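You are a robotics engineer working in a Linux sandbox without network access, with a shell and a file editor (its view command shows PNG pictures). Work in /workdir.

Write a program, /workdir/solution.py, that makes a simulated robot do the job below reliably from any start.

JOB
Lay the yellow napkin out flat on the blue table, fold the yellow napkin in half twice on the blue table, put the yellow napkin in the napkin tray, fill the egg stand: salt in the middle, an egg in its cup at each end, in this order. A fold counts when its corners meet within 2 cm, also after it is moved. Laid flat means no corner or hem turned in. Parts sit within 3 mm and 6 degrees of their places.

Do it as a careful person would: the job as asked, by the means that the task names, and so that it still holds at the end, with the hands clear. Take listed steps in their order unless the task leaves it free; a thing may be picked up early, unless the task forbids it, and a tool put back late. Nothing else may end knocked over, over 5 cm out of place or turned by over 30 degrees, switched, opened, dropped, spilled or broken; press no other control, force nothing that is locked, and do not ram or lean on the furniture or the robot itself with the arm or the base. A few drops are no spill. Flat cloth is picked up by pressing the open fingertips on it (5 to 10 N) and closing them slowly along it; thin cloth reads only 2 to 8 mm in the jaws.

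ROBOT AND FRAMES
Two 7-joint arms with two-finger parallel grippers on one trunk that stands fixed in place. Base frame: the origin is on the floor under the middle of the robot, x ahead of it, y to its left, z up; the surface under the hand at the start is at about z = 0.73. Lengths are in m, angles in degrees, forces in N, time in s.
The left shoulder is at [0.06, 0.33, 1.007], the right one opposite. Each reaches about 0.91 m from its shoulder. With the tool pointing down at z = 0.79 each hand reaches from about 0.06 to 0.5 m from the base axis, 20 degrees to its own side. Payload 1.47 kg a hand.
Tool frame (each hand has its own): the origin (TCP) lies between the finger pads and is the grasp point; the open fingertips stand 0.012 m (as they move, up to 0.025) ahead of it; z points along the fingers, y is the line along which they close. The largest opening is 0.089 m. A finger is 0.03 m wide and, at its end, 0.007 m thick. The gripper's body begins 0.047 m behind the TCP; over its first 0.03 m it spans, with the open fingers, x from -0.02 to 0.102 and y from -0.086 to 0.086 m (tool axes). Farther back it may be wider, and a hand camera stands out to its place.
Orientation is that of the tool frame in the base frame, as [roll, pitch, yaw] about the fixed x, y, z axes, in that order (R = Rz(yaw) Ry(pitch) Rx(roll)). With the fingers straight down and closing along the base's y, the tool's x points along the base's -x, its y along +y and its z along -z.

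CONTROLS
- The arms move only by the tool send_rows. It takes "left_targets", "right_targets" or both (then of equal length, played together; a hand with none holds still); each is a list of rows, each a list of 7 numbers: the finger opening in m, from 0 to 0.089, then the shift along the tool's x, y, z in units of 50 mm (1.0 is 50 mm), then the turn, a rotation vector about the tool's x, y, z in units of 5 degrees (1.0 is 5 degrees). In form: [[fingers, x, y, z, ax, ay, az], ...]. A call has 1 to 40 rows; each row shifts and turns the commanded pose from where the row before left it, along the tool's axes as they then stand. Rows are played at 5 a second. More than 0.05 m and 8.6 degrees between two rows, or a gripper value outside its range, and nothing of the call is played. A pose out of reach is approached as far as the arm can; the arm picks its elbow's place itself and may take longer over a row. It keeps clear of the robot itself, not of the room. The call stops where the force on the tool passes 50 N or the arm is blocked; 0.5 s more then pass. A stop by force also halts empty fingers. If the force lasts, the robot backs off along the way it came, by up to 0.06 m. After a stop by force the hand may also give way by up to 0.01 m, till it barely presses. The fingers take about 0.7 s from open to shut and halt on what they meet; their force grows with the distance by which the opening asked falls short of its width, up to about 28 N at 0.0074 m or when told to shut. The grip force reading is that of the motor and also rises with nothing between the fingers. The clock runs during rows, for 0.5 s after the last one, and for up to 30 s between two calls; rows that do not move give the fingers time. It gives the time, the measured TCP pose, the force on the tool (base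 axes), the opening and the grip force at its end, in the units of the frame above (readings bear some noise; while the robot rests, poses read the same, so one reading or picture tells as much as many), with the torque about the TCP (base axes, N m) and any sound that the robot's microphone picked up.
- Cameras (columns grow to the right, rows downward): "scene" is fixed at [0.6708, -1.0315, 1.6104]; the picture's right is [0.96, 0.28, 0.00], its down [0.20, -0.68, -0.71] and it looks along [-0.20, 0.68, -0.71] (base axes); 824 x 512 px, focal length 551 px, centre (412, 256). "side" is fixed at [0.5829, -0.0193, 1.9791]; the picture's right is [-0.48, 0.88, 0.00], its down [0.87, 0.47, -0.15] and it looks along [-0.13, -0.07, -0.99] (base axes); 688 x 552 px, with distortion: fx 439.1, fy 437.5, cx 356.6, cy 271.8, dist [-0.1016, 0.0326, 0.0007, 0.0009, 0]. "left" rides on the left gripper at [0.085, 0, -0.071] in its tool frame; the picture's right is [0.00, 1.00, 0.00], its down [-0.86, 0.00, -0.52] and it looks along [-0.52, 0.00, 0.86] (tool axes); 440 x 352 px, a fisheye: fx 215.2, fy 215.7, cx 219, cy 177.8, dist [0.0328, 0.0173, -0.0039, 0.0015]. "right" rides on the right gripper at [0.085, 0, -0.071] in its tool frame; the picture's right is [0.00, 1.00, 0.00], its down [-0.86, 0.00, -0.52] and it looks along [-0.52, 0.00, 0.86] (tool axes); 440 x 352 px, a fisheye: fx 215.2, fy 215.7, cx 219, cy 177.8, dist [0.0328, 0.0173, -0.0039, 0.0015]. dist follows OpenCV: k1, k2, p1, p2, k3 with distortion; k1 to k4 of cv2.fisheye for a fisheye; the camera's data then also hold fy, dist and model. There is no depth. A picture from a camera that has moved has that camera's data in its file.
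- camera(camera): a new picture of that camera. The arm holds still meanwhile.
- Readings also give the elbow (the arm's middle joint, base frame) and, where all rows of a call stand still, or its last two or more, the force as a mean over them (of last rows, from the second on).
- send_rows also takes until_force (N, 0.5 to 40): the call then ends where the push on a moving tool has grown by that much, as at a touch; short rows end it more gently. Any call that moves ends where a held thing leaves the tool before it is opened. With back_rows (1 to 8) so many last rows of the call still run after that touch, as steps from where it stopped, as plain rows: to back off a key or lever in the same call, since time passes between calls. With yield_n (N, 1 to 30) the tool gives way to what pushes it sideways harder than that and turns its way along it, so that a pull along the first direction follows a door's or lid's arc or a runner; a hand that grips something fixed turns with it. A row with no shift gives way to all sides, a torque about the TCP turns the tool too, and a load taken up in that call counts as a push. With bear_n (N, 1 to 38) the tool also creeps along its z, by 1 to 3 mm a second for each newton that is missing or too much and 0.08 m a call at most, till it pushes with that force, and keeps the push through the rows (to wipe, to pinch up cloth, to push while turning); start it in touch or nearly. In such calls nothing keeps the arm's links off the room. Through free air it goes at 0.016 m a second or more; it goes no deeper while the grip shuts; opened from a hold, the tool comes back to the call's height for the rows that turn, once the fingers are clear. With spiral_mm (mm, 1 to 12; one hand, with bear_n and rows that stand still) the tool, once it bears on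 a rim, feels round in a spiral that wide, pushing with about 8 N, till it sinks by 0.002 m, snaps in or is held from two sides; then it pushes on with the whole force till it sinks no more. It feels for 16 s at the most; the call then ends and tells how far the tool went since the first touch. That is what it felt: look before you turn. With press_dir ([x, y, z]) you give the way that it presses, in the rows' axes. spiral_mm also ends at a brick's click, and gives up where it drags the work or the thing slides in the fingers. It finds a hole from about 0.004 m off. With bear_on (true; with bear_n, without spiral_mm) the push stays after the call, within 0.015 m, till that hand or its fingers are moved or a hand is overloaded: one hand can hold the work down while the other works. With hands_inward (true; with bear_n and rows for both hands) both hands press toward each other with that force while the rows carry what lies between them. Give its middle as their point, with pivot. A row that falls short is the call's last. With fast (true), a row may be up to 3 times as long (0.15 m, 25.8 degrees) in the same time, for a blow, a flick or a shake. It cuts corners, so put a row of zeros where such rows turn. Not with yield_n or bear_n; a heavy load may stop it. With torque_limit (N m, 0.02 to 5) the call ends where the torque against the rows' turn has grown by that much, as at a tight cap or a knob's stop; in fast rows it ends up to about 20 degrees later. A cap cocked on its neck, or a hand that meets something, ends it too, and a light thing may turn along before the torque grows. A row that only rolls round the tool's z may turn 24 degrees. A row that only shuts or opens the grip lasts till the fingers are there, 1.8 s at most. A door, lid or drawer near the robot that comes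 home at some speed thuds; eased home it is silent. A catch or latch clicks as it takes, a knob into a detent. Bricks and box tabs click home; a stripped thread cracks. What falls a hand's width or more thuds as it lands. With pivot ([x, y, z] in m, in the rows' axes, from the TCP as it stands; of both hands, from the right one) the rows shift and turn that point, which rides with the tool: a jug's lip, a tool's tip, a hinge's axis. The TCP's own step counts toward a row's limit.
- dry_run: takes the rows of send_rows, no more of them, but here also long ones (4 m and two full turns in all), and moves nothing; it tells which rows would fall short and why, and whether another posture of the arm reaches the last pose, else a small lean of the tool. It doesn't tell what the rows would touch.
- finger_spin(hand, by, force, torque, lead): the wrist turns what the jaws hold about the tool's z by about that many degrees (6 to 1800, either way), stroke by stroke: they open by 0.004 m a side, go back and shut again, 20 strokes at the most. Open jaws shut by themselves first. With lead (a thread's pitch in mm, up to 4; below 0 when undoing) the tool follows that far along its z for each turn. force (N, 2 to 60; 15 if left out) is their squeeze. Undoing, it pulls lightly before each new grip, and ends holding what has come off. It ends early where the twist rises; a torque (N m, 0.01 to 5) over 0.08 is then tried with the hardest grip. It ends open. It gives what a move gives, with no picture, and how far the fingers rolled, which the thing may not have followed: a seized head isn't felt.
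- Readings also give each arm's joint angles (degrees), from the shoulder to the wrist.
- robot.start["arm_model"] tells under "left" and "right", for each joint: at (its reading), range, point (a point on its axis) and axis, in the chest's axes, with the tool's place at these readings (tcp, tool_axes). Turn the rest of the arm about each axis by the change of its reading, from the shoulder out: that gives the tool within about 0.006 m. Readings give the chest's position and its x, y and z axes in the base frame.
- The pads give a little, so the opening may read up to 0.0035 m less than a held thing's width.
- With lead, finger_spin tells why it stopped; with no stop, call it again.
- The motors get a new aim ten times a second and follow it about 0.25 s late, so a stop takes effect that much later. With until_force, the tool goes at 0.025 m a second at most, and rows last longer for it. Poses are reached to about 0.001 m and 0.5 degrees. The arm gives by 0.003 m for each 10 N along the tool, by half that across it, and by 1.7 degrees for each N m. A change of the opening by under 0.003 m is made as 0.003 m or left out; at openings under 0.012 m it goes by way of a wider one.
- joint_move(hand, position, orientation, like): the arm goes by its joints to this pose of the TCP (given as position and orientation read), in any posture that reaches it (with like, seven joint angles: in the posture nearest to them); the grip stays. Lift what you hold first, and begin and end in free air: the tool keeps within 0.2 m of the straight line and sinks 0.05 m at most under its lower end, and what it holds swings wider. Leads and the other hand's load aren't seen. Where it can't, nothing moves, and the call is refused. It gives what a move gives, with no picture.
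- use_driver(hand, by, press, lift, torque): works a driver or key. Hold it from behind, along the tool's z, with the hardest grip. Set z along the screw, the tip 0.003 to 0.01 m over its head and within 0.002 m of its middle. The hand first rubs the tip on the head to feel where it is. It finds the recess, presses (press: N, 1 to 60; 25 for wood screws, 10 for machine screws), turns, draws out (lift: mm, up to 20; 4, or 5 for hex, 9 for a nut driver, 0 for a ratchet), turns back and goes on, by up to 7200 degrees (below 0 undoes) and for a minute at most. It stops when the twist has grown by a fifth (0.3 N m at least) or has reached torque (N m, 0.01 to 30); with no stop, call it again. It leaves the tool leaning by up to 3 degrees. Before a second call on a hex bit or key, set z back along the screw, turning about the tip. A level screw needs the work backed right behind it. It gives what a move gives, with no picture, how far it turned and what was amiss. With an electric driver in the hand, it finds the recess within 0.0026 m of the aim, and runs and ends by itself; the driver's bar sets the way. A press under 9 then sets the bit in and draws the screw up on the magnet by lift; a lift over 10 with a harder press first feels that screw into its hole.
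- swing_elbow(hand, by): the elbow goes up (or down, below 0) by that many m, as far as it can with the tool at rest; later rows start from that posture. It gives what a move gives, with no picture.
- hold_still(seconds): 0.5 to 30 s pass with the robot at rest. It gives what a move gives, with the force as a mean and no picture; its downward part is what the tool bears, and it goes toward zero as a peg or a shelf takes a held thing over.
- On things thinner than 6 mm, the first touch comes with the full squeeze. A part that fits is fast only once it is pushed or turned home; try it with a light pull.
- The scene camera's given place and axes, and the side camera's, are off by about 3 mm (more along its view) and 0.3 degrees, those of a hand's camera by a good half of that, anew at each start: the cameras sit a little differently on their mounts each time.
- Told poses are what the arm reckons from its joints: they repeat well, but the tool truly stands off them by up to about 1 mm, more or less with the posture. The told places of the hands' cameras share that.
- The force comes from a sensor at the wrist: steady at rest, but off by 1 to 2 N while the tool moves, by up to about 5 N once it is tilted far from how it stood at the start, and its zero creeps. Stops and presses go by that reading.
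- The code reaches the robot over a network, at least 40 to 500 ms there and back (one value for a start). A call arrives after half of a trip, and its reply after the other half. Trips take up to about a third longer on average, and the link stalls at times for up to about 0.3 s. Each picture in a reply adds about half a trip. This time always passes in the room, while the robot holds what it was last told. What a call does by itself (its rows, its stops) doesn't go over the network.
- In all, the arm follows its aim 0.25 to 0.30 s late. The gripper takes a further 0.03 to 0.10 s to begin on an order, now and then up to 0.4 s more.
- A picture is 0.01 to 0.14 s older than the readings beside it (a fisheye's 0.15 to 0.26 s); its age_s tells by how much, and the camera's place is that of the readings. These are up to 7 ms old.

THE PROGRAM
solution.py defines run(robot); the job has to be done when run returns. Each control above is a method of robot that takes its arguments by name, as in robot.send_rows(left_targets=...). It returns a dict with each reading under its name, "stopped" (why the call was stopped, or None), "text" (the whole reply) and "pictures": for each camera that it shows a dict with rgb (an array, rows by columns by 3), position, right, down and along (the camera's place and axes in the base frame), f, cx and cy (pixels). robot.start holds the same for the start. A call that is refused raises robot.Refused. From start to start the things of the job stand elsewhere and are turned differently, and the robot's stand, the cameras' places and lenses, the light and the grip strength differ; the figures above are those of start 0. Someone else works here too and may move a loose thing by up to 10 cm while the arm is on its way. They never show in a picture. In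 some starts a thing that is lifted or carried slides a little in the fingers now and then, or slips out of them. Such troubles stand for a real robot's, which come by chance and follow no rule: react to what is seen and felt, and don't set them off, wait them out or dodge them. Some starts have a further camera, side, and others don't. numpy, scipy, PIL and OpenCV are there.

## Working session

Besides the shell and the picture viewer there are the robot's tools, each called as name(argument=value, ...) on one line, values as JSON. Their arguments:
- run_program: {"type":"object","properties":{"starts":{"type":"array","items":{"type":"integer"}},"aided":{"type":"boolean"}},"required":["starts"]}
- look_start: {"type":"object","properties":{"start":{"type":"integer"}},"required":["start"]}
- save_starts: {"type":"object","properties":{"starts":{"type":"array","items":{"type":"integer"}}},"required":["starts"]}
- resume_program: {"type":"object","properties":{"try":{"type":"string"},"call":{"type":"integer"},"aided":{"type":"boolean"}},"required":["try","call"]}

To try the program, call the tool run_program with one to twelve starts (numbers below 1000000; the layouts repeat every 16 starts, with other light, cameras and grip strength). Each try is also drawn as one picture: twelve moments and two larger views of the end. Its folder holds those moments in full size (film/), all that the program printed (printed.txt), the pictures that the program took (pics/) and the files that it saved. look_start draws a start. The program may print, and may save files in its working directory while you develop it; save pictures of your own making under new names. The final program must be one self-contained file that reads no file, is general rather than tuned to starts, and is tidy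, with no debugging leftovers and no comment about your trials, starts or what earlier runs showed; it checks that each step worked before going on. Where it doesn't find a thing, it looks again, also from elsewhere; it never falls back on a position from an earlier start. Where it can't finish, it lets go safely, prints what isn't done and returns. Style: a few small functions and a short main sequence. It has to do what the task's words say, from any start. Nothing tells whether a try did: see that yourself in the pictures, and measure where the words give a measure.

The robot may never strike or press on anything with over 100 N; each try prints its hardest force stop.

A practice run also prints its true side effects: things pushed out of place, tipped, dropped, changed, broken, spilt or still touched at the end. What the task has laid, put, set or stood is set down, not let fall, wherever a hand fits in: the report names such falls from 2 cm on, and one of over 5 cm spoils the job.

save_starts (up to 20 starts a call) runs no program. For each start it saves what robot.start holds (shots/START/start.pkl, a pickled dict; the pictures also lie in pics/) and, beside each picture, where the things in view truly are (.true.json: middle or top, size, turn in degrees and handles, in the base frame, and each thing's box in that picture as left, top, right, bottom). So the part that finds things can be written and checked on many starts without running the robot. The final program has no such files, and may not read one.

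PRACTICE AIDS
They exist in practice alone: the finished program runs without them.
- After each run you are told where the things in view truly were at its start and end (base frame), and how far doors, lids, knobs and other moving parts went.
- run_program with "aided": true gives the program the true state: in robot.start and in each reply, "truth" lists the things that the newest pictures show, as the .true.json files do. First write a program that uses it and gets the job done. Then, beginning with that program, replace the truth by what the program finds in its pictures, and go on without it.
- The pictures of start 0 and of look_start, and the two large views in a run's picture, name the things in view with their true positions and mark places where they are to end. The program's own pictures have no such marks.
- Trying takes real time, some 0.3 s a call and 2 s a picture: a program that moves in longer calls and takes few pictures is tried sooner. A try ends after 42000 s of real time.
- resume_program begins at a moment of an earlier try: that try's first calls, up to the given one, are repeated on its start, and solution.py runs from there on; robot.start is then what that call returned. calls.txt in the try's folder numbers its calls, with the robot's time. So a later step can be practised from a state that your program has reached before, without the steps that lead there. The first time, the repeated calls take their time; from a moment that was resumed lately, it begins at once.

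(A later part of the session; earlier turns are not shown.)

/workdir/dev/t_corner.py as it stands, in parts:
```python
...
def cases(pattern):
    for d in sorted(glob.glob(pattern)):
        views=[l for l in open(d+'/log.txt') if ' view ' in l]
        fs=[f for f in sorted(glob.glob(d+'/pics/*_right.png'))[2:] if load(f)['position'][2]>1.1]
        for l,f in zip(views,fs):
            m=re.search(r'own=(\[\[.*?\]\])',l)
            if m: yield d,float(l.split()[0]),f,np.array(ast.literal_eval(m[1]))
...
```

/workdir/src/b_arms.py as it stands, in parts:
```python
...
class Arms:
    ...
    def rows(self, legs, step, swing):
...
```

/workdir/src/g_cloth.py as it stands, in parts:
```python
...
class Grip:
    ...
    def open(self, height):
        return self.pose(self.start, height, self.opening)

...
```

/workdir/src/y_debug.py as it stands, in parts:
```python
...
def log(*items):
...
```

```bash
cd /workdir; cat > dev/folds.py <<'EOF'
"""Compact fold log: python3 dev/folds.py runs/NNN_startK ..."""
import sys, re, ast
import numpy as np
for d in sys.argv[1:]:
    print('==', d)
    on = False
    for l in open(d + '/log.txt'):
        w = l.split()
        if len(w) < 2: continue
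        t, tag = w[0], w[1]
        if tag == 'PATCH': print(l.strip()[:170])
        if tag == 'FLAT': on = True
        if tag in ('STOP',) and 'as much as was asked' not in l or tag in ('SHORT', 'LOST') or 'Failed' in l or 'Error' in l: print(l.strip()[:200])
        if not on: continue
        if tag == 'TRUTH':
            c = np.array(ast.literal_eval(re.search(r'own=(\[\[.*?\]\])', l).group(1)))
            print(t, w[2], w[4], ' '.join('(%d,%d,%d)' % tuple(np.round((p - (0, 0, .73)) * 1000)) for p in c))
        elif tag in ('corners', 'aim', 'tips', 'SLIDE', 'STOW', 'HALF', 'QUARTER', 'IN', 'FLAT', 'REDO', 'UNFOLD', 'NUDGE', 'FIX'):
            print(re.sub(r'-?0\.\d+', lambda m: '%d' % round(float(m.group()) * 1000), l.strip())[:120])
        elif tag == 'FOLD':
            print(t, 'FOLD', l.split('}')[-1].strip())
        elif tag == 'pinch':
            print(t, 'pinch', re.sub(r'-?0\.\d+', lambda m: '%.1f' % (float(m.group()) * 1000), l.split(')]')[1].strip()))
        elif tag == 'view':
            print(re.sub(r'\.0\b', '', l.split('own')[0].strip()))
EOF
python3 dev/folds.py runs/037_start5{1,2,3,4}
```

```text
== runs/037_start51
3.5 PATCH [0.505, -0.178] 0 front 0.320 tray [0.6068, -0.5187] 85.647 {'height': 0.005, 'lean': 0, 'inset': 0.015, 'bite': 0.034}
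182.2 FLAT
184.5 corners [346, -7] [346, -338] expected [[345, -5], [345, -342]]
184.5 FOLD inset 0.015 out 0.040 lane [0.32, -0.178] 0 span 0.302
184.5 before 470 (346,-8,1) (347,-334,5) (677,-341,2) (668,-19,15)
191.2 pinch [5.1, 6.7] [1.9, 1.9]
194.7 hung 451 (280,-13,316) (279,-331,327) (277,-342,7) (271,-22,14)
199.9 corners [361, -19] [365, -349] expected [[355, -12], [355, -344]]
199.9 look 348 (434,-15,66) (436,-330,78) (364,-350,1) (359,-26,1)
199.9 aim [374, -184] 693 11
202.3 tips [[372, -33, 734], [376, -336, 735]] [2, 2]
202.3 laid 332 (371,-20,7) (375,-338,19) (352,-351,1) (352,-25,1)
205.3 released 332 (365,-19,3) (360,-339,13) (352,-351,1) (351,-24,1)
207.1 view 21 0.511 [0.336, 0.164, 0.339, 0.167] [7, 4, 2, 5]
207.1 HALF True
207.1 SLIDE -85 [79, 6]
219.9 slid 335 (675,-88,5) (354,-115,13) (341,-109,1) (666,-76,1)
222.4 view 22 0.513 [0.165, 0.338, 0.166, 0.337] [4, 2, 4, 6]
224.7 corners [340, -109] [356, -272] expected [[338, -110], [356, -274]]
224.7 FOLD inset 0.015 out 0.040 lane [0.32, -0.178] 0 span 0.134
224.7 before 335 (675,-88,5) (354,-115,13) (341,-109,1) (666,-76,1)
232.0 pinch [8.8, 3.5] [9.1, 3.5]
235.5 hung 359 (259,-116,-5) (284,-108,325) (267,-249,210) (247,-188,-23)
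24600 corners [374, -98] [357, -291] expected [[355, -96], [355, -260]]
240.6 look 169 (374,-93,7) (438,-108,84) (487,-218,11) (342,-181,12)
247.7 corners [373, -93] [358, -288] expected [[355, -96], [355, -260]]
247.7 look 170 (373,-90,5) (439,-107,83) (487,-216,12) (349,-184,17)
254.8 corners [375, -91] [357, -287] expected [[355, -96], [355, -260]]
254.8 look 168 (375,-89,5) (438,-107,85) (485,-216,12) (351,-183,17)
254.8 aim [367, -178] 0 12
257.1 tips [[367, -111, 735], [367, -245, 735]] [9, 4]
257.1 laid 164 (375,-88,1) (371,-107,24) (473,-220,3) (350,-181,17)
260.3 released 166 (375,-88,1) (354,-105,10) (474,-220,2) (342,-175,7)
262.1 view 31 0.300 [0.162, 0.189, 0.176, 0.203] [11, 7, 2, 14]
262.1 QUARTER False
266.9 STOW tray [605, -518] 85.663 turn 1.762 final 44.357
278.5 pinch [4.0] [3.2]
278.5 lifted 164 (375,-85,1) (355,-102,10) (472,-216,2) (340,-171,7)
287.0 tips [[660, -582, 743]] [4]
287.0 laid 166 (565,-406,7) (547,-417,17) (649,-548,8) (523,-491,11)
289.9 stowed 166 (565,-406,7) (547,-417,17) (649,-548,8) (523,-491,11)
295.3 view 34 0.280 [0.185, 0.166, 0.179, 0.179] [11, 8, 1, 16]
297.1 view 35 0.325 [0.173, 0.187, 0.188, 0.22] [15, 11, 1, 19]
297.1 IN TRAY -2
437.0 end 166 (565,-406,7) (547,-417,17) (649,-548,8) (523,-491,11)
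== runs/037_start52
3.7 PATCH [0.599, -0.104] 0 front 0.414 tray [0.7139, -0.4231] 14.097 {'height': 0.018, 'lean': 40, 'inset': 0.015, 'bite': 0.034}
177.0 FLAT
179.4 corners [459, 51] [469, -278] expected [[459, 61], [469, -277]]
179.4 FOLD inset 0.015 out 0.040 lane [0.414, -0.104] 0 span 0.299
179.4 before 463 (466,-277,1) (795,-267,15) (785,59,10) (458,50,1)
186.7 pinch [2.1, 2.1] [2.1, 2.1]
190.4 hung 449 (374,-267,317) (387,-261,12) (372,61,11) (373,59,316)
196.8 corners [470, 60] [464, -263] expected [[449, 61], [449, -269]]
196.8 look 338 (529,-264,68) (463,-265,1) (469,62,1) (529,59,67)
196.8 aim [486, -102] -1.064 19
199.4 tips [[489, 48, 748], [483, -252, 748]] [2, 2]
199.4 laid 329 (483,-265,22) (462,-265,1) (469,62,1) (489,62,20)
202.9 released 328 (462,-264,9) (462,-266,1) (470,62,1) (472,62,5)
208.7 view 21 0.511 [0.161, 0.346, 0.167, 0.335] [0, 4, 7, 6]
208.7 HALF True
208.7 SLIDE -85 [62, -5]
221.8 slid 323 (434,-37,8) (431,-37,1) (748,16,1) (750,14,2)
224.4 view 22 0.505 [0.16, 0.345, 0.164, 0.333] [4, 5, 9, 4]
227.2 corners [431, -40] [452, -188] expected [[429, -38], [452, -197]]
227.2 FOLD inset 0.015 out 0.040 lane [0.414, -0.104] 0 span 0.119
227.2 before 323 (434,-37,8) (431,-37,1) (748,16,1) (750,14,2)
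235.1 pinch [2.8, 10.3] [2.8, 10.3]
238.8 hung 332 (375,-32,330) (374,-29,308) (326,-38,2) (333,-40,6)
245.2 corners [471, -10] [457, -153] expected [[449, -30], [449, -178]]
245.2 look 98 (529,-33,89) (528,-30,66) (473,-14,11) (481,-5,10)
245.2 aim [484, -86] -5.567 20
247.8 tips [[489, -27, 748], [478, -145, 748]] [3, 10]
247.8 laid 36 (490,-14,42) (490,-11,19) (473,-13,10) (481,-5,9)
251.2 released 19 (465,-11,10) (475,-12,2) (474,-9,1) (482,-3,7)
253.2 view 27 0.265 [0.17, 0.171, 0.164, 0.17] [2, 3, 0, 5]
253.2 QUARTER True
257.8 STOW tray [718, -423] 14.143 turn -37.940 final 74.841
269.9 pinch [4.8] [4.8]
269.9 lifted 19 (461,-4,9) (472,-5,2) (471,-2,1) (478,4,7)
277.2 tips [[675, -496, 744]] [5]
277.2 laid 17 (723,-302,21) (725,-305,12) (728,-303,13) (738,-305,13)
280.6 stowed 17 (723,-301,21) (725,-304,12) (728,-303,13) (738,-305,13)
282.8 view 30 0.260 [0.137, 0.168, 0.201, 0.194] [16, 6, 24, 1]
284.7 view 31 0.284 [0.174, 0.178, 0.173, 0.18] [2, 12, 3, 6]
284.7 IN TRAY 17
493.0     fill_stand(arms, table)     ~~~~~~~~~~^^^^^^^^^^^^^   File "solution.py", line 864, in fill_stand     raise Failed(f'the {kind} is not in its place in the egg stand') <run_path>.Failed: the 
== runs/037_start53
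3.1 PATCH [0.489, -0.042] -12 front 0.274 tray [0.4492, -0.3653] 62.747 {'height': 0.018, 'lean': 0, 'inset': 0.009, 'bite': 0.046}
197.6 FLAT
20100 corners [376, 142] [308, -182] expected [[374, 149], [305, -183]]
200.1 FOLD inset 0.009 out 0.040 lane [0.274, -0.027] 0 span 0.313
200.1 before 469 (308,-182,6) (633,-243,9) (700,76,8) (376,142,1)
208.2 pinch [8.6, 2.0] [1.6, 2.0]
212.1 hung 454 (233,-192,317) (231,-184,7) (242,141,8) (234,119,337)
217.4 corners [314, 136] [316, -189] expected [[309, 138], [309, -192]]
217.4 look 346 (389,-193,67) (318,-190,1) (315,139,2) (389,120,88)
217.4 aim [334, -26] 264 19
219.8 tips [[334, 130, 748], [335, -183, 749]] [2, 2]
219.8 laid 332 (335,-192,21) (318,-190,1) (314,139,3) (334,119,42)
223.1 released 332 (315,-193,7) (318,-192,1) (314,139,3) (308,128,18)
225.1 view 22 0.512 [0.337, 0.161, 0.342, 0.167] [0, 1, 2, 4]
225.1 HALF True
225.1 SLIDE -85 [98, -18]
239.0 slid 329 (313,17,7) (314,14,1) (640,51,1) (629,57,9)
242.4 view 23 0.503 [0.162, 0.338, 0.165, 0.334] [3, 2, 4, 5]
244.9 corners [312, 15] [327, -135] expected [[309, 21], [325, -139]]
244.9 FOLD inset 0.009 out 0.040 lane [0.274, -0.042] 0 span 0.133
244.9 before 329 (313,17,7) (314,14,1) (640,51,1) (629,57,9)
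253.3 pinch [2.3, 2.7] [2.3, 2.7]
256.6 hung 329 (234,36,315) (234,27,297) (175,-6,-6) (210,40,13)
261.8 corners [332, 45] [314, -121] expected [[309, 33], [309, -117]]
261.8 look 109 (389,36,87) (389,27,69) (315,17,9) (343,55,1)
261.8 aim [356, -34] -6.187 32
264.2 tips [[363, 33, 748], [349, -100, 749]] [2, 3]
264.2 laid 64 (365,45,39) (363,36,21) (315,18,9) (343,55,1)
267.5 released 48 (330,51,12) (350,33,3) (314,17,5) (341,56,1)
269.5 view 28 0.274 [0.162, 0.181, 0.172, 0.182] [3, 7, 0, 14]
269.5 QUARTER True
273.5 STOW tray [451, -365] 62.770 turn -25.480 final 4435
285.4 pinch [5.5] [5.1]
285.4 lifted 48 (324,55,9) (345,37,3) (310,20,5) (336,60,1)
293.6 tips [[477, -446, 743]] [5]
293.6 laid 44 (474,-250,24) (465,-260,9) (444,-259,9) (483,-252,29)
296.8 stowed 44 (474,-250,23) (465,-259,9) (444,-259,9) (482,-252,29)
299 view 31 0.269 [0.188, 0.127, 0.19, 0.25] [55, 0, 7, 17]
301 view 32 0.300 [0.172, 0.178, 0.177, 0.199] [7, 11, 2, 14]
301.0 IN TRAY 13
465.0 end 44 (474,-250,23) (465,-259,9) (444,-259,9) (482,-252,29)
== runs/037_start54
4.0 PATCH [0.571, -0.095] -8 front 0.366 tray [0.5634, -0.406] 77.318 {'height': 0.018, 'lean': 0, 'inset': 0.015, 'bite': 0.034}
188.3 STOP stopped in row 5 (right hand): the force on the tool passed its limit at 50 N (the readings are from after the stop)
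289.4 FLAT
292.5 corners [422, 89] [391, -241] expected [[421, 95], [387, -239]]
292.5 FOLD inset 0.015 out 0.040 lane [0.366, -0.085] 4 span 0.302
292.5 before 454 (698,-271,1) (751,48,6) (421,89,3) (401,-235,10)
300.5 pinch [3.6, 1.2] [3.6, 1.2]
304.8 hung 455 (320,-250,0) (290,74,6) (304,67,316) (327,-250,323)
31700 corners [410, 96] [414, -238] expected [[400, 84], [423, -247]]
310.7 look 350 (422,-234,15) (408,93,1) (481,78,68) (503,-236,74)
31700 aim [431, -70] 741 19
314.2 tips [[429, 81, 748], [433, -221, 747]] [2, 1]
314.2 laid 328 (422,-234,15) (408,93,1) (429,85,20) (433,-231,26)
318.6 released 329 (418,-235,12) (407,93,1) (409,86,2) (421,-236,10)
320.8 view 27 0.520 [0.345, 0.167, 0.337, 0.167] [11, 3, 3, 4]
32800 HALF True
32800 SLIDE -85 [78, -30]
335.8 slid 324 (395,-35,12) (716,6,1) (714,4,2) (395,-38,10)
339.4 view 28 0.511 [0.17, 0.337, 0.165, 0.33] [1, 4, 3, 3]
342.4 corners [394, -34] [413, -195] expected [[393, -29], [414, -198]]
342.4 FOLD inset 0.015 out 0.040 lane [0.366, -0.095] 0 span 0.132
342.4 before 324 (395,-35,12) (716,6,1) (714,4,2) (395,-38,10)
351.0 pinch [8.8, 4.4] [8.8, 4.0]
355.8 hung 360 (279,-150,211) (311,-121,-28) (318,-20,6) (322,-18,317)
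361.3 corners [408, -2] [378, -204] expected [[401, -14], [401, -176]]
361.3 look 166 (519,-127,3) (367,-96,4) (414,1,10) (477,-18,78)
369.7 corners [413, 0] [383, -204] expected [[401, -14], [401, -176]]
369.7 look 176 (537,-128,7) (372,-94,4) (419,2,9) (477,-17,77)
378.8 corners [406, -4] [380, -208] expected [[401, -14], [401, -176]]
378.8 look 175 (530,-130,6) (367,-96,3) (410,-3,9) (476,-17,78)
378.8 aim [421, -95] 0 20
382.1 tips [[420, -29, 748], [420, -161, 748]] [9, 4]
382.1 laid 165 (523,-123,2) (367,-96,3) (410,-3,9) (416,-17,30)
386.2 released 166 (524,-123,2) (367,-96,3) (410,-3,9) (405,-17,8)
388.5 view 37 0.310 [0.194, 0.211, 0.165, 0.191] [28, 5, 18, 2]
388.5 QUARTER False
394.4 STOW tray [567, -391] 76.082 turn -14.096 final 4377
408.1 pinch [3.2] [2.8]
408.1 lifted 162 (518,-123,4) (365,-95,3) (410,-2,9) (405,-15,8)
416.8 tips [[610, -464, 742]] [3]
416.8 laid 163 (620,-419,9) (471,-373,9) (533,-281,13) (521,-296,12)
420.5 stowed 163 (619,-419,8) (471,-372,9) (533,-281,13) (521,-296,12)
423.2 view 40 0.307 [0.21, 0.198, 0.173, 0.182] [28, 6, 30, 2]
425.5 view 41 0.325 [0.197, 0.214, 0.185, 0.208] [35, 2, 36, 2]
425.5 IN TRAY 1
```

```bash
cd /workdir; python3 dev/folds.py runs/037_start5{5,7,8} runs/037_start6{2,3}
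```

```text
== runs/037_start55
4.5 PATCH [0.551, -0.124] 0 front 0.366 tray [0.6793, -0.4821] 62.943 {'height': 0.018, 'lean': 0, 'inset': 0.009, 'bite': 0.046}
311.2 FLAT
311.2 SLIDE -3.174 [10, 21]
324.1 slid 468 (402,-290,1) (725,-283,11) (732,42,2) (405,27,8)
327.1 view 24 1.011 [0.337, 0.326, 0.333, 0.332] [12, 6, 5, 1]
331.8 corners [400, 38] [401, -292] expected [[394, 41], [400, -296]]
331.8 FOLD inset 0.009 out 0.040 lane [0.366, -0.124] 0 span 0.312
331.8 before 468 (402,-290,1) (725,-283,11) (732,42,2) (405,27,8)
342.3 pinch [2.1, 9.1] [2.1, 8.1]
347.2 hung 453 (325,-284,313) (360,-270,11) (348,49,7) (327,25,326)
353.5 corners [409, 45] [406, -281] expected [[401, 41], [401, -289]]
353.5 look 346 (479,-286,64) (409,-277,1) (408,47,1) (481,25,76)
353.5 aim [426, -118] -527 19
359.1 tips [[428, 38, 748], [425, -274, 748]] [2, 8]
359.1 laid 328 (424,-279,18) (410,-276,1) (400,48,1) (428,31,29)
365.1 released 328 (407,-280,1) (409,-277,1) (400,48,1) (407,37,5)
371.8 view 29 0.511 [0.334, 0.163, 0.34, 0.166] [3, 3, 3, 3]
371.8 HALF True
371.8 SLIDE -85 [77, -8]
388.3 slid 325 (391,-63,1) (394,-65,1) (714,-24,1) (703,-33,6)
395.5 view 30 0.508 [0.164, 0.339, 0.165, 0.332] [3, 3, 5, 3]
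399.8 corners [388, -63] [399, -216] expected [[386, -60], [400, -223]]
399.8 FOLD inset 0.009 out 0.040 lane [0.366, -0.124] 0 span 0.136
399.8 before 325 (391,-63,1) (394,-65,1) (714,-24,1) (703,-33,6)
410.8 pinch [6.0, 9.9] [2.3, 9.9]
415.8 hung 321 (326,-41,307) (326,-55,298) (315,-69,-13) (332,-46,17)
421.9 corners [407, -44] [402, -198] expected [[401, -47], [401, -201]]
421.9 look 108 (483,-40,77) (482,-55,69) (407,-52,1) (438,-28,8)
421.9 aim [436, -122] -1.862 32
427.4 tips [[438, -54, 748], [434, -190, 748]] [2, 10]
427.4 laid 45 (439,-38,31) (438,-53,22) (407,-52,2) (438,-28,8)
433.0 released 40 (418,-41,2) (429,-52,2) (407,-52,1) (438,-28,8)
435.9 view 35 0.264 [0.157, 0.175, 0.167, 0.183] [3, 7, 0, 14]
435.9 QUARTER True
442.7 STOW tray [680, -485] 62.119 turn -21.219 final 46.336
458.6 pinch [2.9] [2.9]
458.6 lifted 40 (416,-35,2) (426,-46,2) (404,-46,1) (435,-22,7)
467.8 tips [[706, -566, 743]] [3]
467.8 laid 42 (663,-393,7) (665,-396,8) (656,-391,7) (697,-385,14)
472.9 stowed 42 (663,-393,7) (665,-396,8) (656,-390,7) (697,-385,14)
476.1 view 38 0.218 [0.13, 0.175, 0.24, 0.186] [3, 0, 66, 28]
479.5 view 39 0.286 [0.174, 0.171, 0.17, 0.206] [13, 8, 5, 21]
479.5 IN TRAY -14
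== runs/037_start57
4.0 PATCH [0.505, -0.062] 0 front 0.320 tray [0.574, -0.3654] 0.949 {'height': 0.005, 'lean': 0, 'inset': 0.015, 'bite': 0.046}
125.2 STOP stopped in row 5 (right hand): the force on the tool passed its limit at 50 N (the readings are from after the stop)
163.3 FLAT
166.6 corners [346, 75] [390, -248] expected [[341, 80], [385, -255]]
166.6 FOLD inset 0.015 out 0.040 lane [0.32, -0.057] 4 span 0.296
166.6 before 460 (347,75,4) (389,-247,3) (702,-217,22) (663,91,12)
175.7 pinch [2.0, 2.0] [2.0, 2.0]
180.1 hung 453 (259,102,315) (282,-223,317) (301,-229,8) (276,93,22)
186.2 corners [368, 100] [394, -218] expected [[354, 109], [377, -216]]
186.2 look 346 (435,113,68) (457,-210,68) (392,-224,1) (369,102,1)
186.2 aim [392, -58] 4.540 11
19300 tips [[380, 89, 735], [404, -206, 735]] [2, 2]
190.3 laid 328 (378,104,6) (405,-220,8) (384,-224,1) (365,102,1)
194.7 released 327 (372,103,2) (397,-219,2) (383,-224,1) (364,102,1)
197.1 view 18 0.511 [0.335, 0.165, 0.341, 0.166] [7, 1, 4, 4]
197.1 HALF True
197.1 SLIDE -85 [63, -10]
211.6 slid 329 (664,35,2) (347,-23,2) (338,-11,1) (662,43,1)
217.4 view 19 0.507 [0.166, 0.338, 0.166, 0.335] [4, 3, 5, 8]
22700 corners [340, -15] [364, -167] expected [[335, -6], [362, -170]]
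220.7 FOLD inset 0.015 out 0.040 lane [0.32, -0.062] 0 span 0.124
220.7 before 329 (664,35,2) (347,-23,2) (338,-11,1) (662,43,1)
230.0 pinch [9.2, 3.2] [9.2, 2.8]
234.3 hung 304 (325,-15,6) (274,1,305) (275,14,298) (276,-6,1)
239.9 corners [366, 7] [360, -114] expected [[355, 15], [355, -139]]
239.9 look 95 (372,9,7) (433,-1,79) (434,13,72) (368,4,12)
248.6 corners [371, -1] [369, -125] expected [[355, 15], [355, -139]]
248.6 look 90 (376,1,7) (431,0,78) (432,13,70) (373,-4,13)
257.4 corners [368, -4] [367, -129] expected [[355, 15], [355, -139]]
257.4 look 91 (373,-3,7) (431,0,77) (432,13,70) (370,-8,13)
257.4 aim [379, -62] 0 24
261.5 tips [[379, 0, 736], [379, -124, 735]] [9, 3]
261.5 laid 19 (369,-1,2) (376,0,18) (376,14,10) (364,-1,7)
265.9 released 21 (369,-1,1) (359,-5,8) (367,13,1) (363,0,2)
268.3 view 28 0.223 [0.159, 0.145, 0.153, 0.169] [8, 1, 3, 2]
268.3 QUARTER False
274.5 STOW tray [575, -366] 836 turn -394 final 44.599
288.3 pinch [4.8] [2.8]
288.3 lifted 21 (360,-2,1) (349,-7,7) (357,12,1) (354,-2,1)
297.3 tips [[636, -426, 743]] [3]
297.3 laid 24 (502,-340,7) (491,-345,13) (482,-327,8) (499,-336,8)
301.3 stowed 24 (501,-339,7) (490,-344,12) (481,-326,8) (498,-335,8)
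307.8 view 31 0.213 [0.163, 0.145, 0.151, 0.238] [65, 1, 11, 2]
310.6 view 32 0.261 [0.174, 0.177, 0.15, 0.178] [4, 5, 5, 6]
31600 IN TRAY 1
467.1 end 24 (501,-339,7) (490,-344,12) (481,-326,8) (498,-335,8)
== runs/037_start58
3.9 PATCH [0.551, -0.18] 0 front 0.366 tray [0.6293, -0.5059] 85.485 {'height': 0.005, 'lean': 0, 'inset': 0.009, 'bite': 0.034}
84.7 SHORT {'left': [0.342, 0.004, -0.238], 'right': [0.223, 0.042, -0.23]} ['left hand out of reach, approached as far as the arm can: row 2 (row 2: joint 4 at its end (1 is at the shoulder); short b
88.3 SHORT {'left': [0.336, -0.05, -0.229], 'right': [0.207, 0.096, -0.213]} ['left hand out of reach, approached as far as the arm can: row 2 (row 2: joint 4 at its end (1 is at the shoulder); short 
89.3 SHORT {'left': [-0.04, -0.012, 0.087], 'right': [-0.187, 0.039, 0.121]} ['left hand out of reach, approached as far as the arm can: row 1 (row 1: joint 4 at its end (1 is at the shoulder); short 
91.2 SHORT {'left': [-0.044, -0.01, 0.077], 'right': [-0.169, 0.029, 0.102]} ['left hand out of reach, approached as far as the arm can: row 1 (row 1: joint 4 at its end (1 is at the shoulder); short 
93.2 SHORT {'left': [-0.074, -0.011, -0.034], 'right': [-0.188, 0.028, -0.014]} ['left hand out of reach, approached as far as the arm can: row 2 (row 2: joint 4 at its end (1 is at the shoulder); sho
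94.7 SHORT {'left': [0.288, -0.208, -0.217], 'right': [0.014, -0.058, -0.206]} ['left hand out of reach, approached as far as the arm can: row 1 (row 1: joint 4 at its end (1 is at the shoulder); shor
168.1 FLAT
171.4 corners [399, -31] [399, -356] expected [[391, -22], [397, -355]]
171.4 FOLD inset 0.009 out 0.040 lane [0.366, -0.18] 0 span 0.307
171.4 before 467 (731,-28,1) (399,-32,5) (400,-357,1) (727,-346,14)
177.4 STOP stopped in row 4 (right hand): the force on the tool passed its limit at 50 N (the readings are from after the stop)
178.8 pinch [13.6, 12.9] [33.6, 33.6]
185.2 view 16 1.008 [0.332, 0.325, 0.332, 0.339] [6, 2, 8, 0]
188.4 corners [397, -32] [400, -357] expected [[389, -24], [397, -355]]
188.4 FOLD inset 0.009 out 0.040 lane [0.366, -0.18] 0 span 0.307
188.4 before 462 (727,-30,4) (399,-35,10) (401,-357,2) (719,-350,14)
198.0 pinch [8.7, 2.1] [1.6, 2.1]
202.2 hung 452 (320,-12,8) (327,-32,338) (326,-342,317) (336,-333,12)
208.0 corners [406, -13] [403, -340] expected [[401, -17], [401, -343]]
208.0 look 343 (407,-12,9) (482,-31,88) (483,-341,68) (406,-336,1)
208.0 aim [416, -177] -527 11
211.9 tips [[416, -23, 735], [414, -330, 735]] [2, 2]
211.9 laid 326 (403,-12,8) (418,-27,29) (414,-337,9) (404,-338,1)
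216.3 released 327 (403,-12,7) (398,-24,17) (403,-338,5) (404,-339,1)
218.7 view 21 0.486 [0.336, 0.152, 0.343, 0.164] [5, 2, 8, 3]
218.7 HALF True
218.7 SLIDE -85 [87, -6]
233.5 slid 317 (692,-61,9) (682,-60,15) (384,-128,4) (383,-131,1)
236.5 view 22 0.480 [0.155, 0.343, 0.163, 0.326] [2, 11, 5, 5]
236.5 SLIDE -12.423 [10, -14]
247.6 slid 329 (722,-108,8) (712,-104,15) (395,-120,4) (393,-124,1)
250.2 view 23 0.485 [0.151, 0.337, 0.165, 0.337] [1, 2, 4, 8]
253.5 corners [389, -124] [398, -272] expected [[386, -115], [394, -266]]
253.5 FOLD inset 0.009 out 0.040 lane [0.366, -0.18] 0 span 0.131
253.5 before 329 (722,-108,8) (712,-104,15) (395,-120,4) (393,-124,1)
262.8 pinch [2.3, 2.1] [2.3, 2.1]
267.0 hung 334 (307,-107,1) (346,-84,34) (328,-114,334) (328,-110,308)
272.6 corners [426, -72] [403, -242] expected [[401, -106], [401, -254]]
272.6 look 115 (421,-93,2) (436,-64,1) (482,-114,94) (482,-110,68)
281.2 corners [424, -72] [406, -244] expected [[401, -106], [401, -254]]
281.2 look 115 (420,-96,1) (431,-66,1) (482,-113,93) (482,-109,67)
289.9 corners [425, -72] [406, -244] expected [[401, -106], [401, -254]]
289.9 look 115 (422,-96,1) (432,-65,1) (481,-114,93) (481,-110,67)
289.9 aim [413, -180] 0 12
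293.8 tips [[412, -115, 736], [412, -246, 736]] [2, 2]
293.8 laid 61 (415,-95,2) (430,-65,1) (413,-114,34) (413,-110,8)
298.1 released 61 (415,-95,1) (430,-65,1) (390,-108,17) (401,-112,1)
300.5 view 32 0.308 [0.18, 0.188, 0.179, 0.199] [6, 5, 1, 30]
30500 QUARTER False
307.2 STOW tray [629, -507] 85.275 turn -8.768 final 39.619
320.7 pinch [2.3] [2.3]
320.7 lifted 66 (410,-93,1) (424,-63,1) (379,-104,1) (379,-111,1)
330 tips [[683, -572, 742]] [2]
330.0 laid 70 (611,-396,10) (632,-388,34) (581,-402,13) (573,-415,7)
334.0 stowed 71 (611,-396,10) (633,-388,34) (578,-401,11) (573,-415,7)
336.8 view 35 0.286 [0.186, 0.17, 0.179, 0.187] [12, 2, 19, 12]
339.5 view 36 0.330 [0.178, 0.23, 0.183, 0.202] [6, 12, 31, 23]
339.5 IN TRAY 14
== runs/037_start62
3.5 PATCH [0.549, -0.029] 0 front 0.364 tray [0.6446, -0.3967] 23.777 {'height': 0.005, 'lean': 40, 'inset': 0.015, 'bite': 0.034}
56.6 SHORT {'right': [-0.002, -0.016, -0.001]} ['right hand out of reach, approached as far as the arm can: row 9 (row 9: the arm is stretched; short by 0.016 m and 16.0 degrees)']
207.1 FLAT
209.6 corners [407, 122] [400, -197] expected [[392, 141], [397, -201]]
211.7 view 21 1.011 [0.343, 0.324, 0.334, 0.335] [13, 8, 2, 7]
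214.1 corners [406, 122] [400, -197] expected [[392, 144], [397, -200]]
216.2 view 22 1.006 [0.324, 0.332, 0.332, 0.343] [9, 2, 6, 13]
218.7 corners [407, 122] [400, -197] expected [[392, 142], [396, -201]]
220.8 view 23 1.008 [0.324, 0.333, 0.334, 0.342] [8, 2, 7, 13]
223.3 corners [407, 123] [400, -198] expected [[392, 142], [396, -200]]
225.4 view 24 1.010 [0.324, 0.335, 0.334, 0.342] [8, 2, 8, 13]
225.4 HALF False
== runs/037_start63
3.7 PATCH [0.551, -0.119] 0 front 0.366 tray [0.6554, -0.4765] 55.725 {'height': 0.018, 'lean': 40, 'inset': 0.009, 'bite': 0.034}
127.9     clear_patch(arms, table, patch)     ~~~~~~~~~~~^^^^^^^^^^^^^^^^^^^^   File "solution.py", line 793, in clear_patch     raise Failed('the table is not clear for the napkin') <run_path>.Failed
```

```bash
cd /workdir; cat dev/naps.py; cat mont.py; ls runs/037_start48; ls runs/037_start48/pics | head -80 | tr '\n' ' '
```

```text
"""one row of napkin views per run folder, labelled with the action that followed"""
import sys,glob,cv2,numpy as np,re
size=int(sys.argv[1]); rows=[]
for d in sys.argv[2:]:
    lines=open(d+'/log.txt').read().split('\n'); ims=[]
    for k,l in enumerate(lines):
        m=re.search(r' view (\d+)',l)
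        if not m: continue
        nxt=[]
        for x in lines[k+1:]:
            if ' view ' in x: break
            w=x.split()
            if len(w)>1 and w[1].isupper(): nxt.append(w[1][:5]+(w[2] if w[1]=='HEM' else ''))
        im=cv2.resize(cv2.imread(f'{d}/nap_{int(m[1]):02d}.png'),(size,size),interpolation=cv2.INTER_AREA)
        cv2.putText(im,d.split('start')[1]+' '+' '.join(nxt[:3]),(2,14),0,.48,(0,0,160),1,cv2.LINE_AA); ims.append(im)
    rows.append(ims)
n=min(max(map(len,rows)),1980//size)
out=[]
for r in rows:
    for j in range(0,len(r),n):
        part=r[j:j+n]; out.append(np.hstack(part+[np.zeros((size,size,3),np.uint8)]*(n-len(part))))
cv2.imwrite('/workdir/v/m.jpg',np.vstack(out))
import sys,cv2,numpy as np,glob,os
# usage: mont.py out cols width files...
out,cols,w=sys.argv[1],int(sys.argv[2]),int(sys.argv[3])
ims=[]
for f in sys.argv[4:]:
    im=cv2.imread(f); s=w/im.shape[1]
    im=cv2.resize(im,None,fx=s,fy=s,interpolation=cv2.INTER_CUBIC if s>1 else cv2.INTER_AREA)
    cv2.putText(im,os.path.basename(f)[:-4],(4,16),0,.55,(0,0,255),2); ims.append(im)
h=max(i.shape[0] for i in ims)
ims=[cv2.copyMakeBorder(i,0,h-i.shape[0],0,w-i.shape[1],0) for i in ims]
while len(ims)%cols: ims.append(np.zeros_like(ims[0]))
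cv2.imwrite(out,np.vstack([np.hstack(ims[j:j+cols]) for j in range(0,len(ims),cols)]),[cv2.IMWRITE_JPEG_QUALITY,90] if out.endswith('jpg') else [])
calls.txt
film
film.png
log.txt
nap_03.png
nap_04.png
nap_07.png
nap_10.png
nap_13.png
nap_16.png
nap_21.png
nap_22.png
nap_27.png
nap_30.png
nap_31.png
peek_05_lift.png
peek_06_open.png
peek_08_lift.png
peek_09_open.png
peek_11_lift.png
peek_12_open.png
peek_14_lift.png
peek_15_open.png
peek_17_lift.png
peek_20_open.png
peek_23_lift.png
peek_26_open.png
peek_28_lift.png
peek_29_open.png
pics
printed.txt
shot_18_lookleft.png
shot_19_lookright.png
shot_24_lookleft.png
shot_25_lookright.png
solution.py
thing_01.png
thing_02.png
000_left.json 000_left.png 000_right.json 000_right.png 000_scene.json 000_scene.png 000_side.json 000_side.png 002_left.json 002_left.png 004_left.json 004_left.png 005_right.json 005_right.png 008_left.json 008_left.png 011_left.json 011_left.png 013_left.json 013_left.png 016_left.json 016_left.png 027_left.json 027_left.png 030_left.json 030_left.png 032_left.json 032_left.png 043_left.json 043_left.png 046_right.json 046_right.png 047_scene.json 047_scene.png 049_right.json 049_right.png 052_right.json 052_right.png 054_right.json 054_right.png 055_scene.json 055_scene.png 063_left.json 063_left.png 064_right.json 064_right.png 070_scene.json 070_scene.png 072_left.json 072_left.png 073_right.json 073_right.png 077_right.json 077_right.png 078_scene.json 078_scene.png 086_left.json 086_left.png 087_right.json 087_right.png 093_scene.json 093_scene.png 095_left.json 095_left.png 096_right.json 096_right.png 101_right.json 101_right.png 102_scene.json 102_scene.png 110_left.json 110_left.png 111_right.json 111_right.png 116_scene.json 116_scene.png 118_left.json 118_left.png 119_right.json 119_right.png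 
```

```bash
cd /workdir; cat > dev/fsheet.py <<'EOF'
"""per run: flat view, half view, slid view, quarter view, tray view (cropped round the napkin)"""
import sys,cv2,numpy as np,re
size=int(sys.argv[1]); rows=[]
for d in sys.argv[2:]:
    lines=open(d+'/log.txt').read().split('\n'); last=None; picks=[]
    for l in lines:
        m=re.search(r' view (\d+)',l)
        if m: last=int(m[1])
        w=l.split()
        if len(w)>1 and w[1] in('FLAT','HALF','QUARTER','IN'): picks.append((w[1],last))
    ims=[]
    for tag,n in picks[:4]:
        im=cv2.imread(f'{d}/nap_{n:02d}.png')
        b,g,r=im.astype(int).transpose(2,0,1); m=(r>b+45)&(g>b+35)&(g>0.8*r)
        ys,xs=np.nonzero(m); c=int(np.median(ys)),int(np.median(xs)); h={'FLAT':200,'HALF':200}.get(tag,135)
        im=cv2.copyMakeBorder(im,200,200,200,200,0)[c[0]+200-h:c[0]+200+h,c[1]+200-h:c[1]+200+h]
        im=cv2.resize(im,(size,size),interpolation=cv2.INTER_AREA)
        cv2.putText(im,d.split('start')[1]+' '+tag,(2,14),0,.5,(0,0,160),1,cv2.LINE_AA); ims.append(im)
    rows.append(np.hstack(ims+[np.zeros((size,size,3),np.uint8)]*(4-len(ims))))
if len(rows)%2: rows.append(rows[0]*0)
h=len(rows)//2
cv2.imwrite('/workdir/v/m.jpg',np.hstack([np.vstack(rows[:h]),np.vstack(rows[h:])]),[cv2.IMWRITE_JPEG_QUALITY,90])
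EOF
python3 dev/fsheet.py 245 runs/037_start{48,49,50,51,52,53,54,55,57,58}
```

```text
(no output)
```

View /workdir/v/m.jpg

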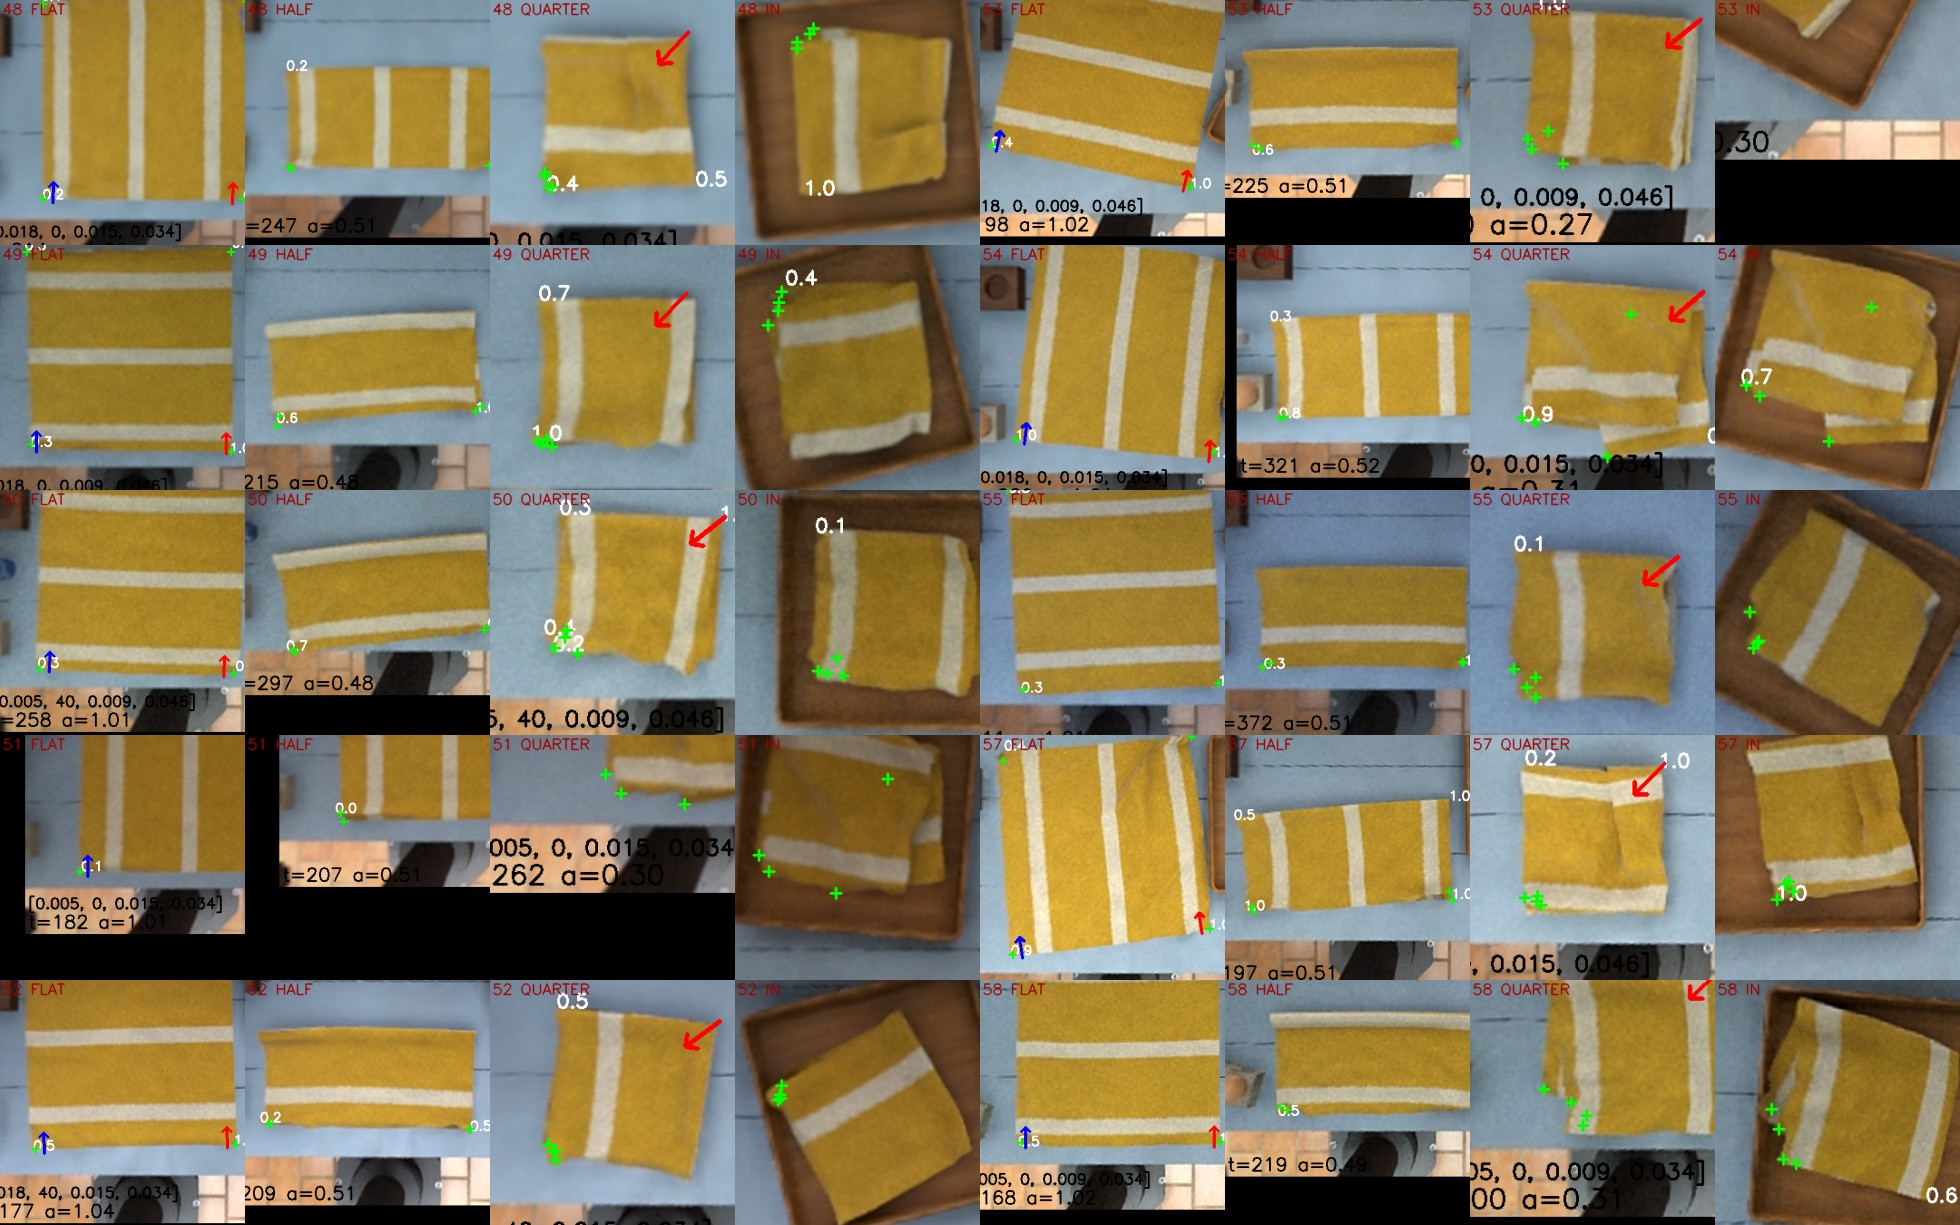

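```bash
cd /workdir; python3 - <<'EOF'
import glob,cv2,numpy as np
ims=[]
for s in (48,49,50,52,53,55,57,58):
    f=sorted(glob.glob(f'runs/037_start{s}/shot_*lookleft.png'))[1]; g=sorted(glob.glob(f'runs/037_start{s}/shot_*lookright.png'))[1]
    a,b=(cv2.resize(cv2.imread(x),None,fx=.8,fy=.8,interpolation=cv2.INTER_AREA) for x in (f,g))
    # rotate so that away = up
    a=cv2.rotate(a,cv2.ROTATE_90_CLOCKWISE); b=cv2.rotate(b,cv2.ROTATE_90_COUNTERCLOCKWISE)
    im=np.hstack([a,b]); cv2.putText(im,str(s),(5,25),0,.9,(0,0,255),2); ims.append(im)
print(ims[0].shape)
cv2.imwrite('v/m.jpg',cv2.resize(np.vstack([np.hstack(ims[i:i+2]) for i in range(0,8,2)]),None,fx=.9,fy=.9,interpolation=cv2.INTER_AREA))
EOF
```

```text
(480, 864, 3)
```

View /workdir/v/m.jpg

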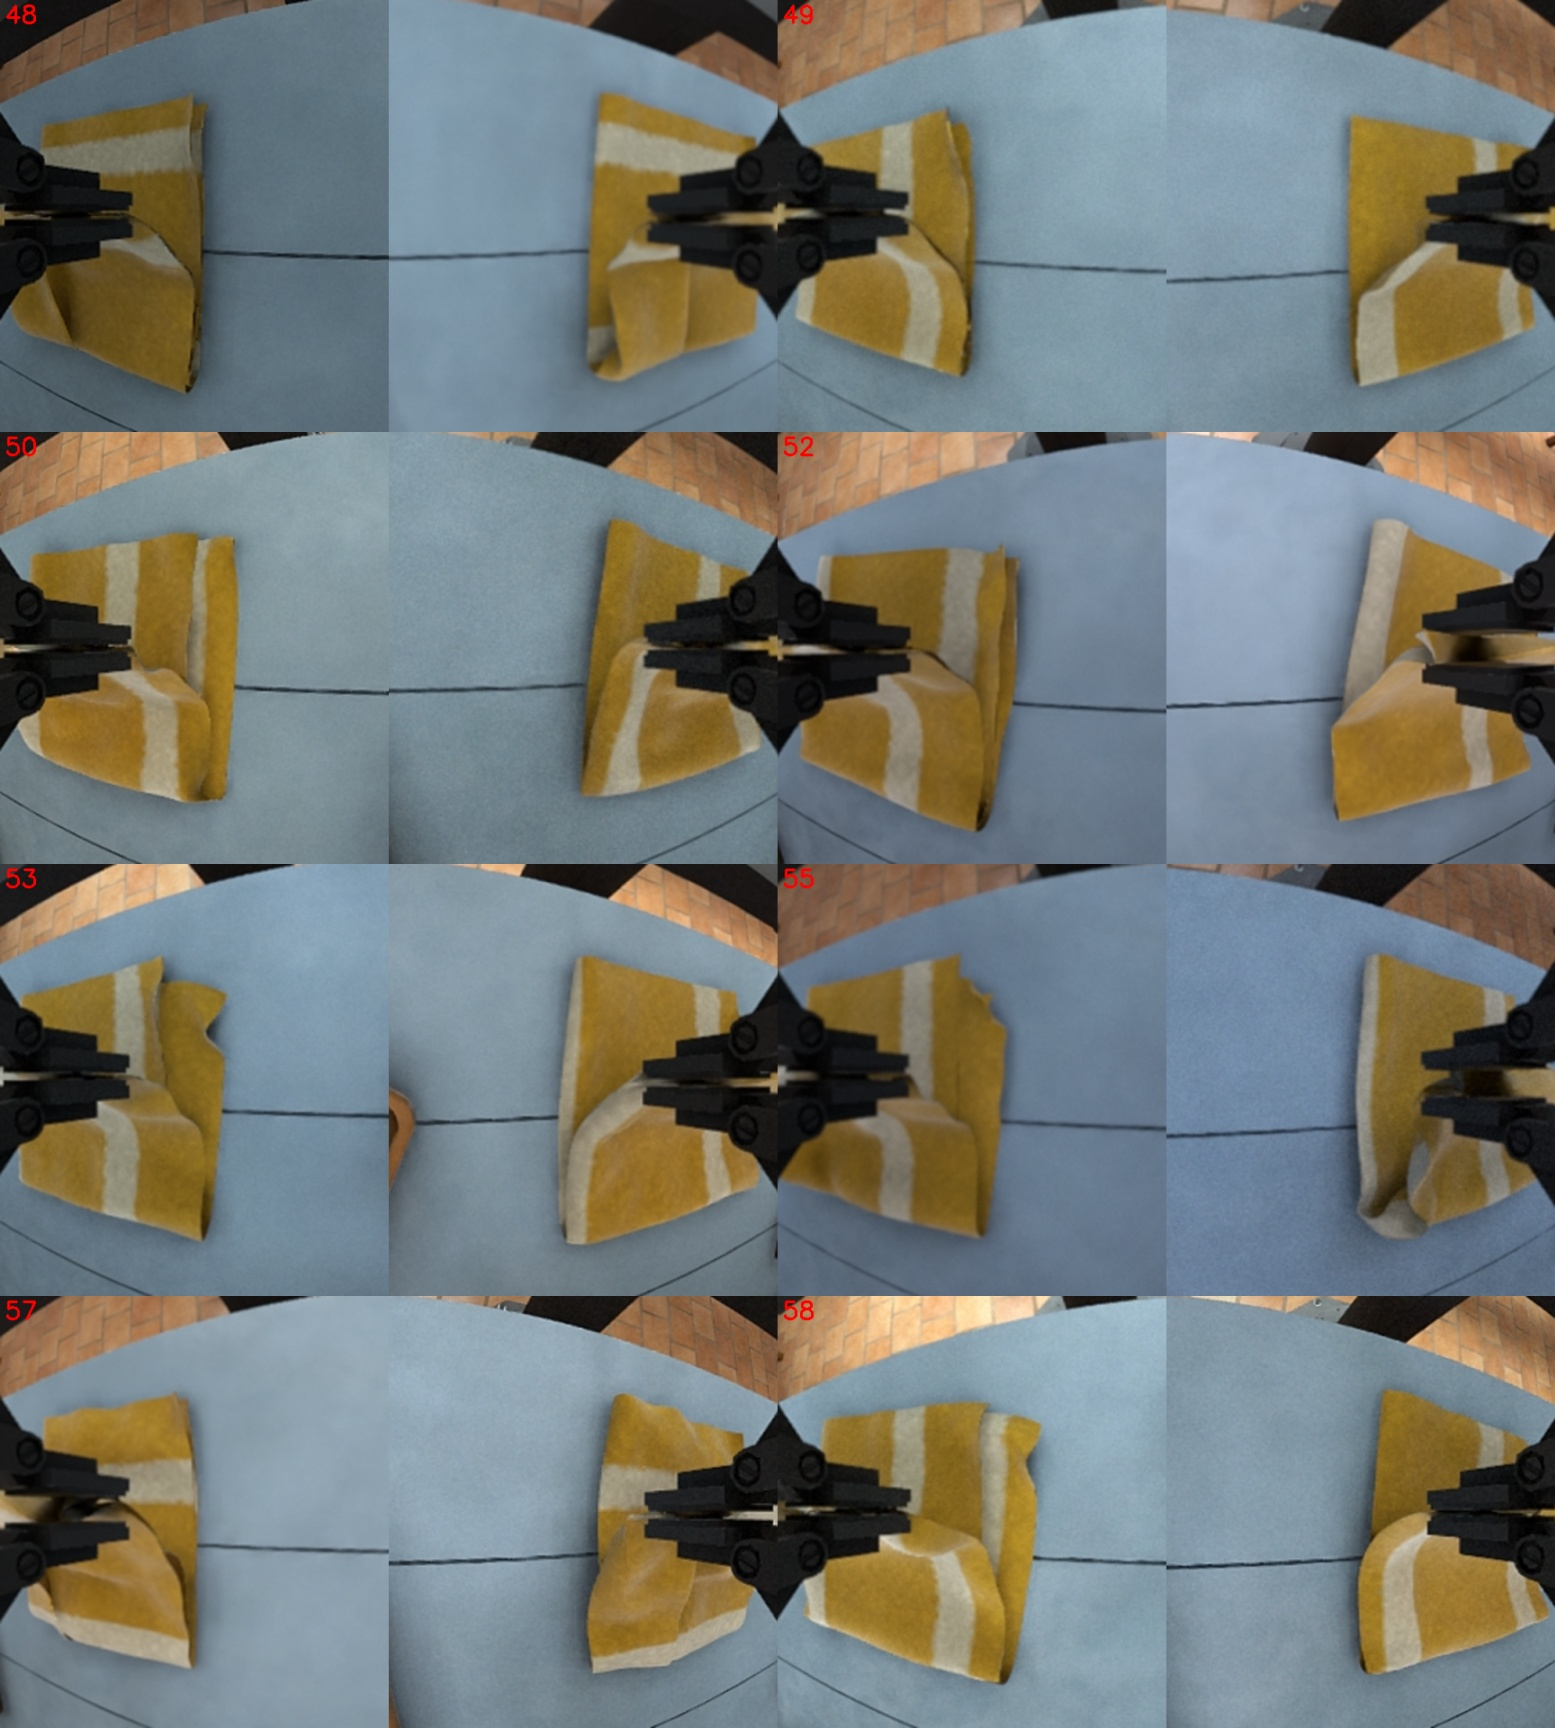

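```bash
cd /workdir; python3 - <<'EOF'
import glob,cv2,numpy as np,json,re
ims=[]
for s in (48,49,50,52,53,55,57,58,51,54):
    d=f'runs/037_start{s}'
    shots=sorted(glob.glob(d+'/shot_*lookleft.png'))
    n2=int(re.search(r'shot_(\d+)',shots[1]).group(1))
    lift=[f for f in sorted(glob.glob(d+'/peek_*lift.png')) if int(re.search(r'peek_(\d+)',f).group(1))<n2][-1]
    op=[f for f in sorted(glob.glob(d+'/peek_*open.png')) if int(re.search(r'peek_(\d+)',f).group(1))>n2][0]
    im=np.hstack([cv2.imread(lift),cv2.imread(op)[:,:300]]); cv2.putText(im,str(s),(5,25),0,.9,(0,0,255),2); ims.append(im)
cv2.imwrite('v/m.jpg',np.vstack([np.hstack(ims[i:i+2]) for i in range(0,10,2)]))
EOF
```

```text
(no output)
```

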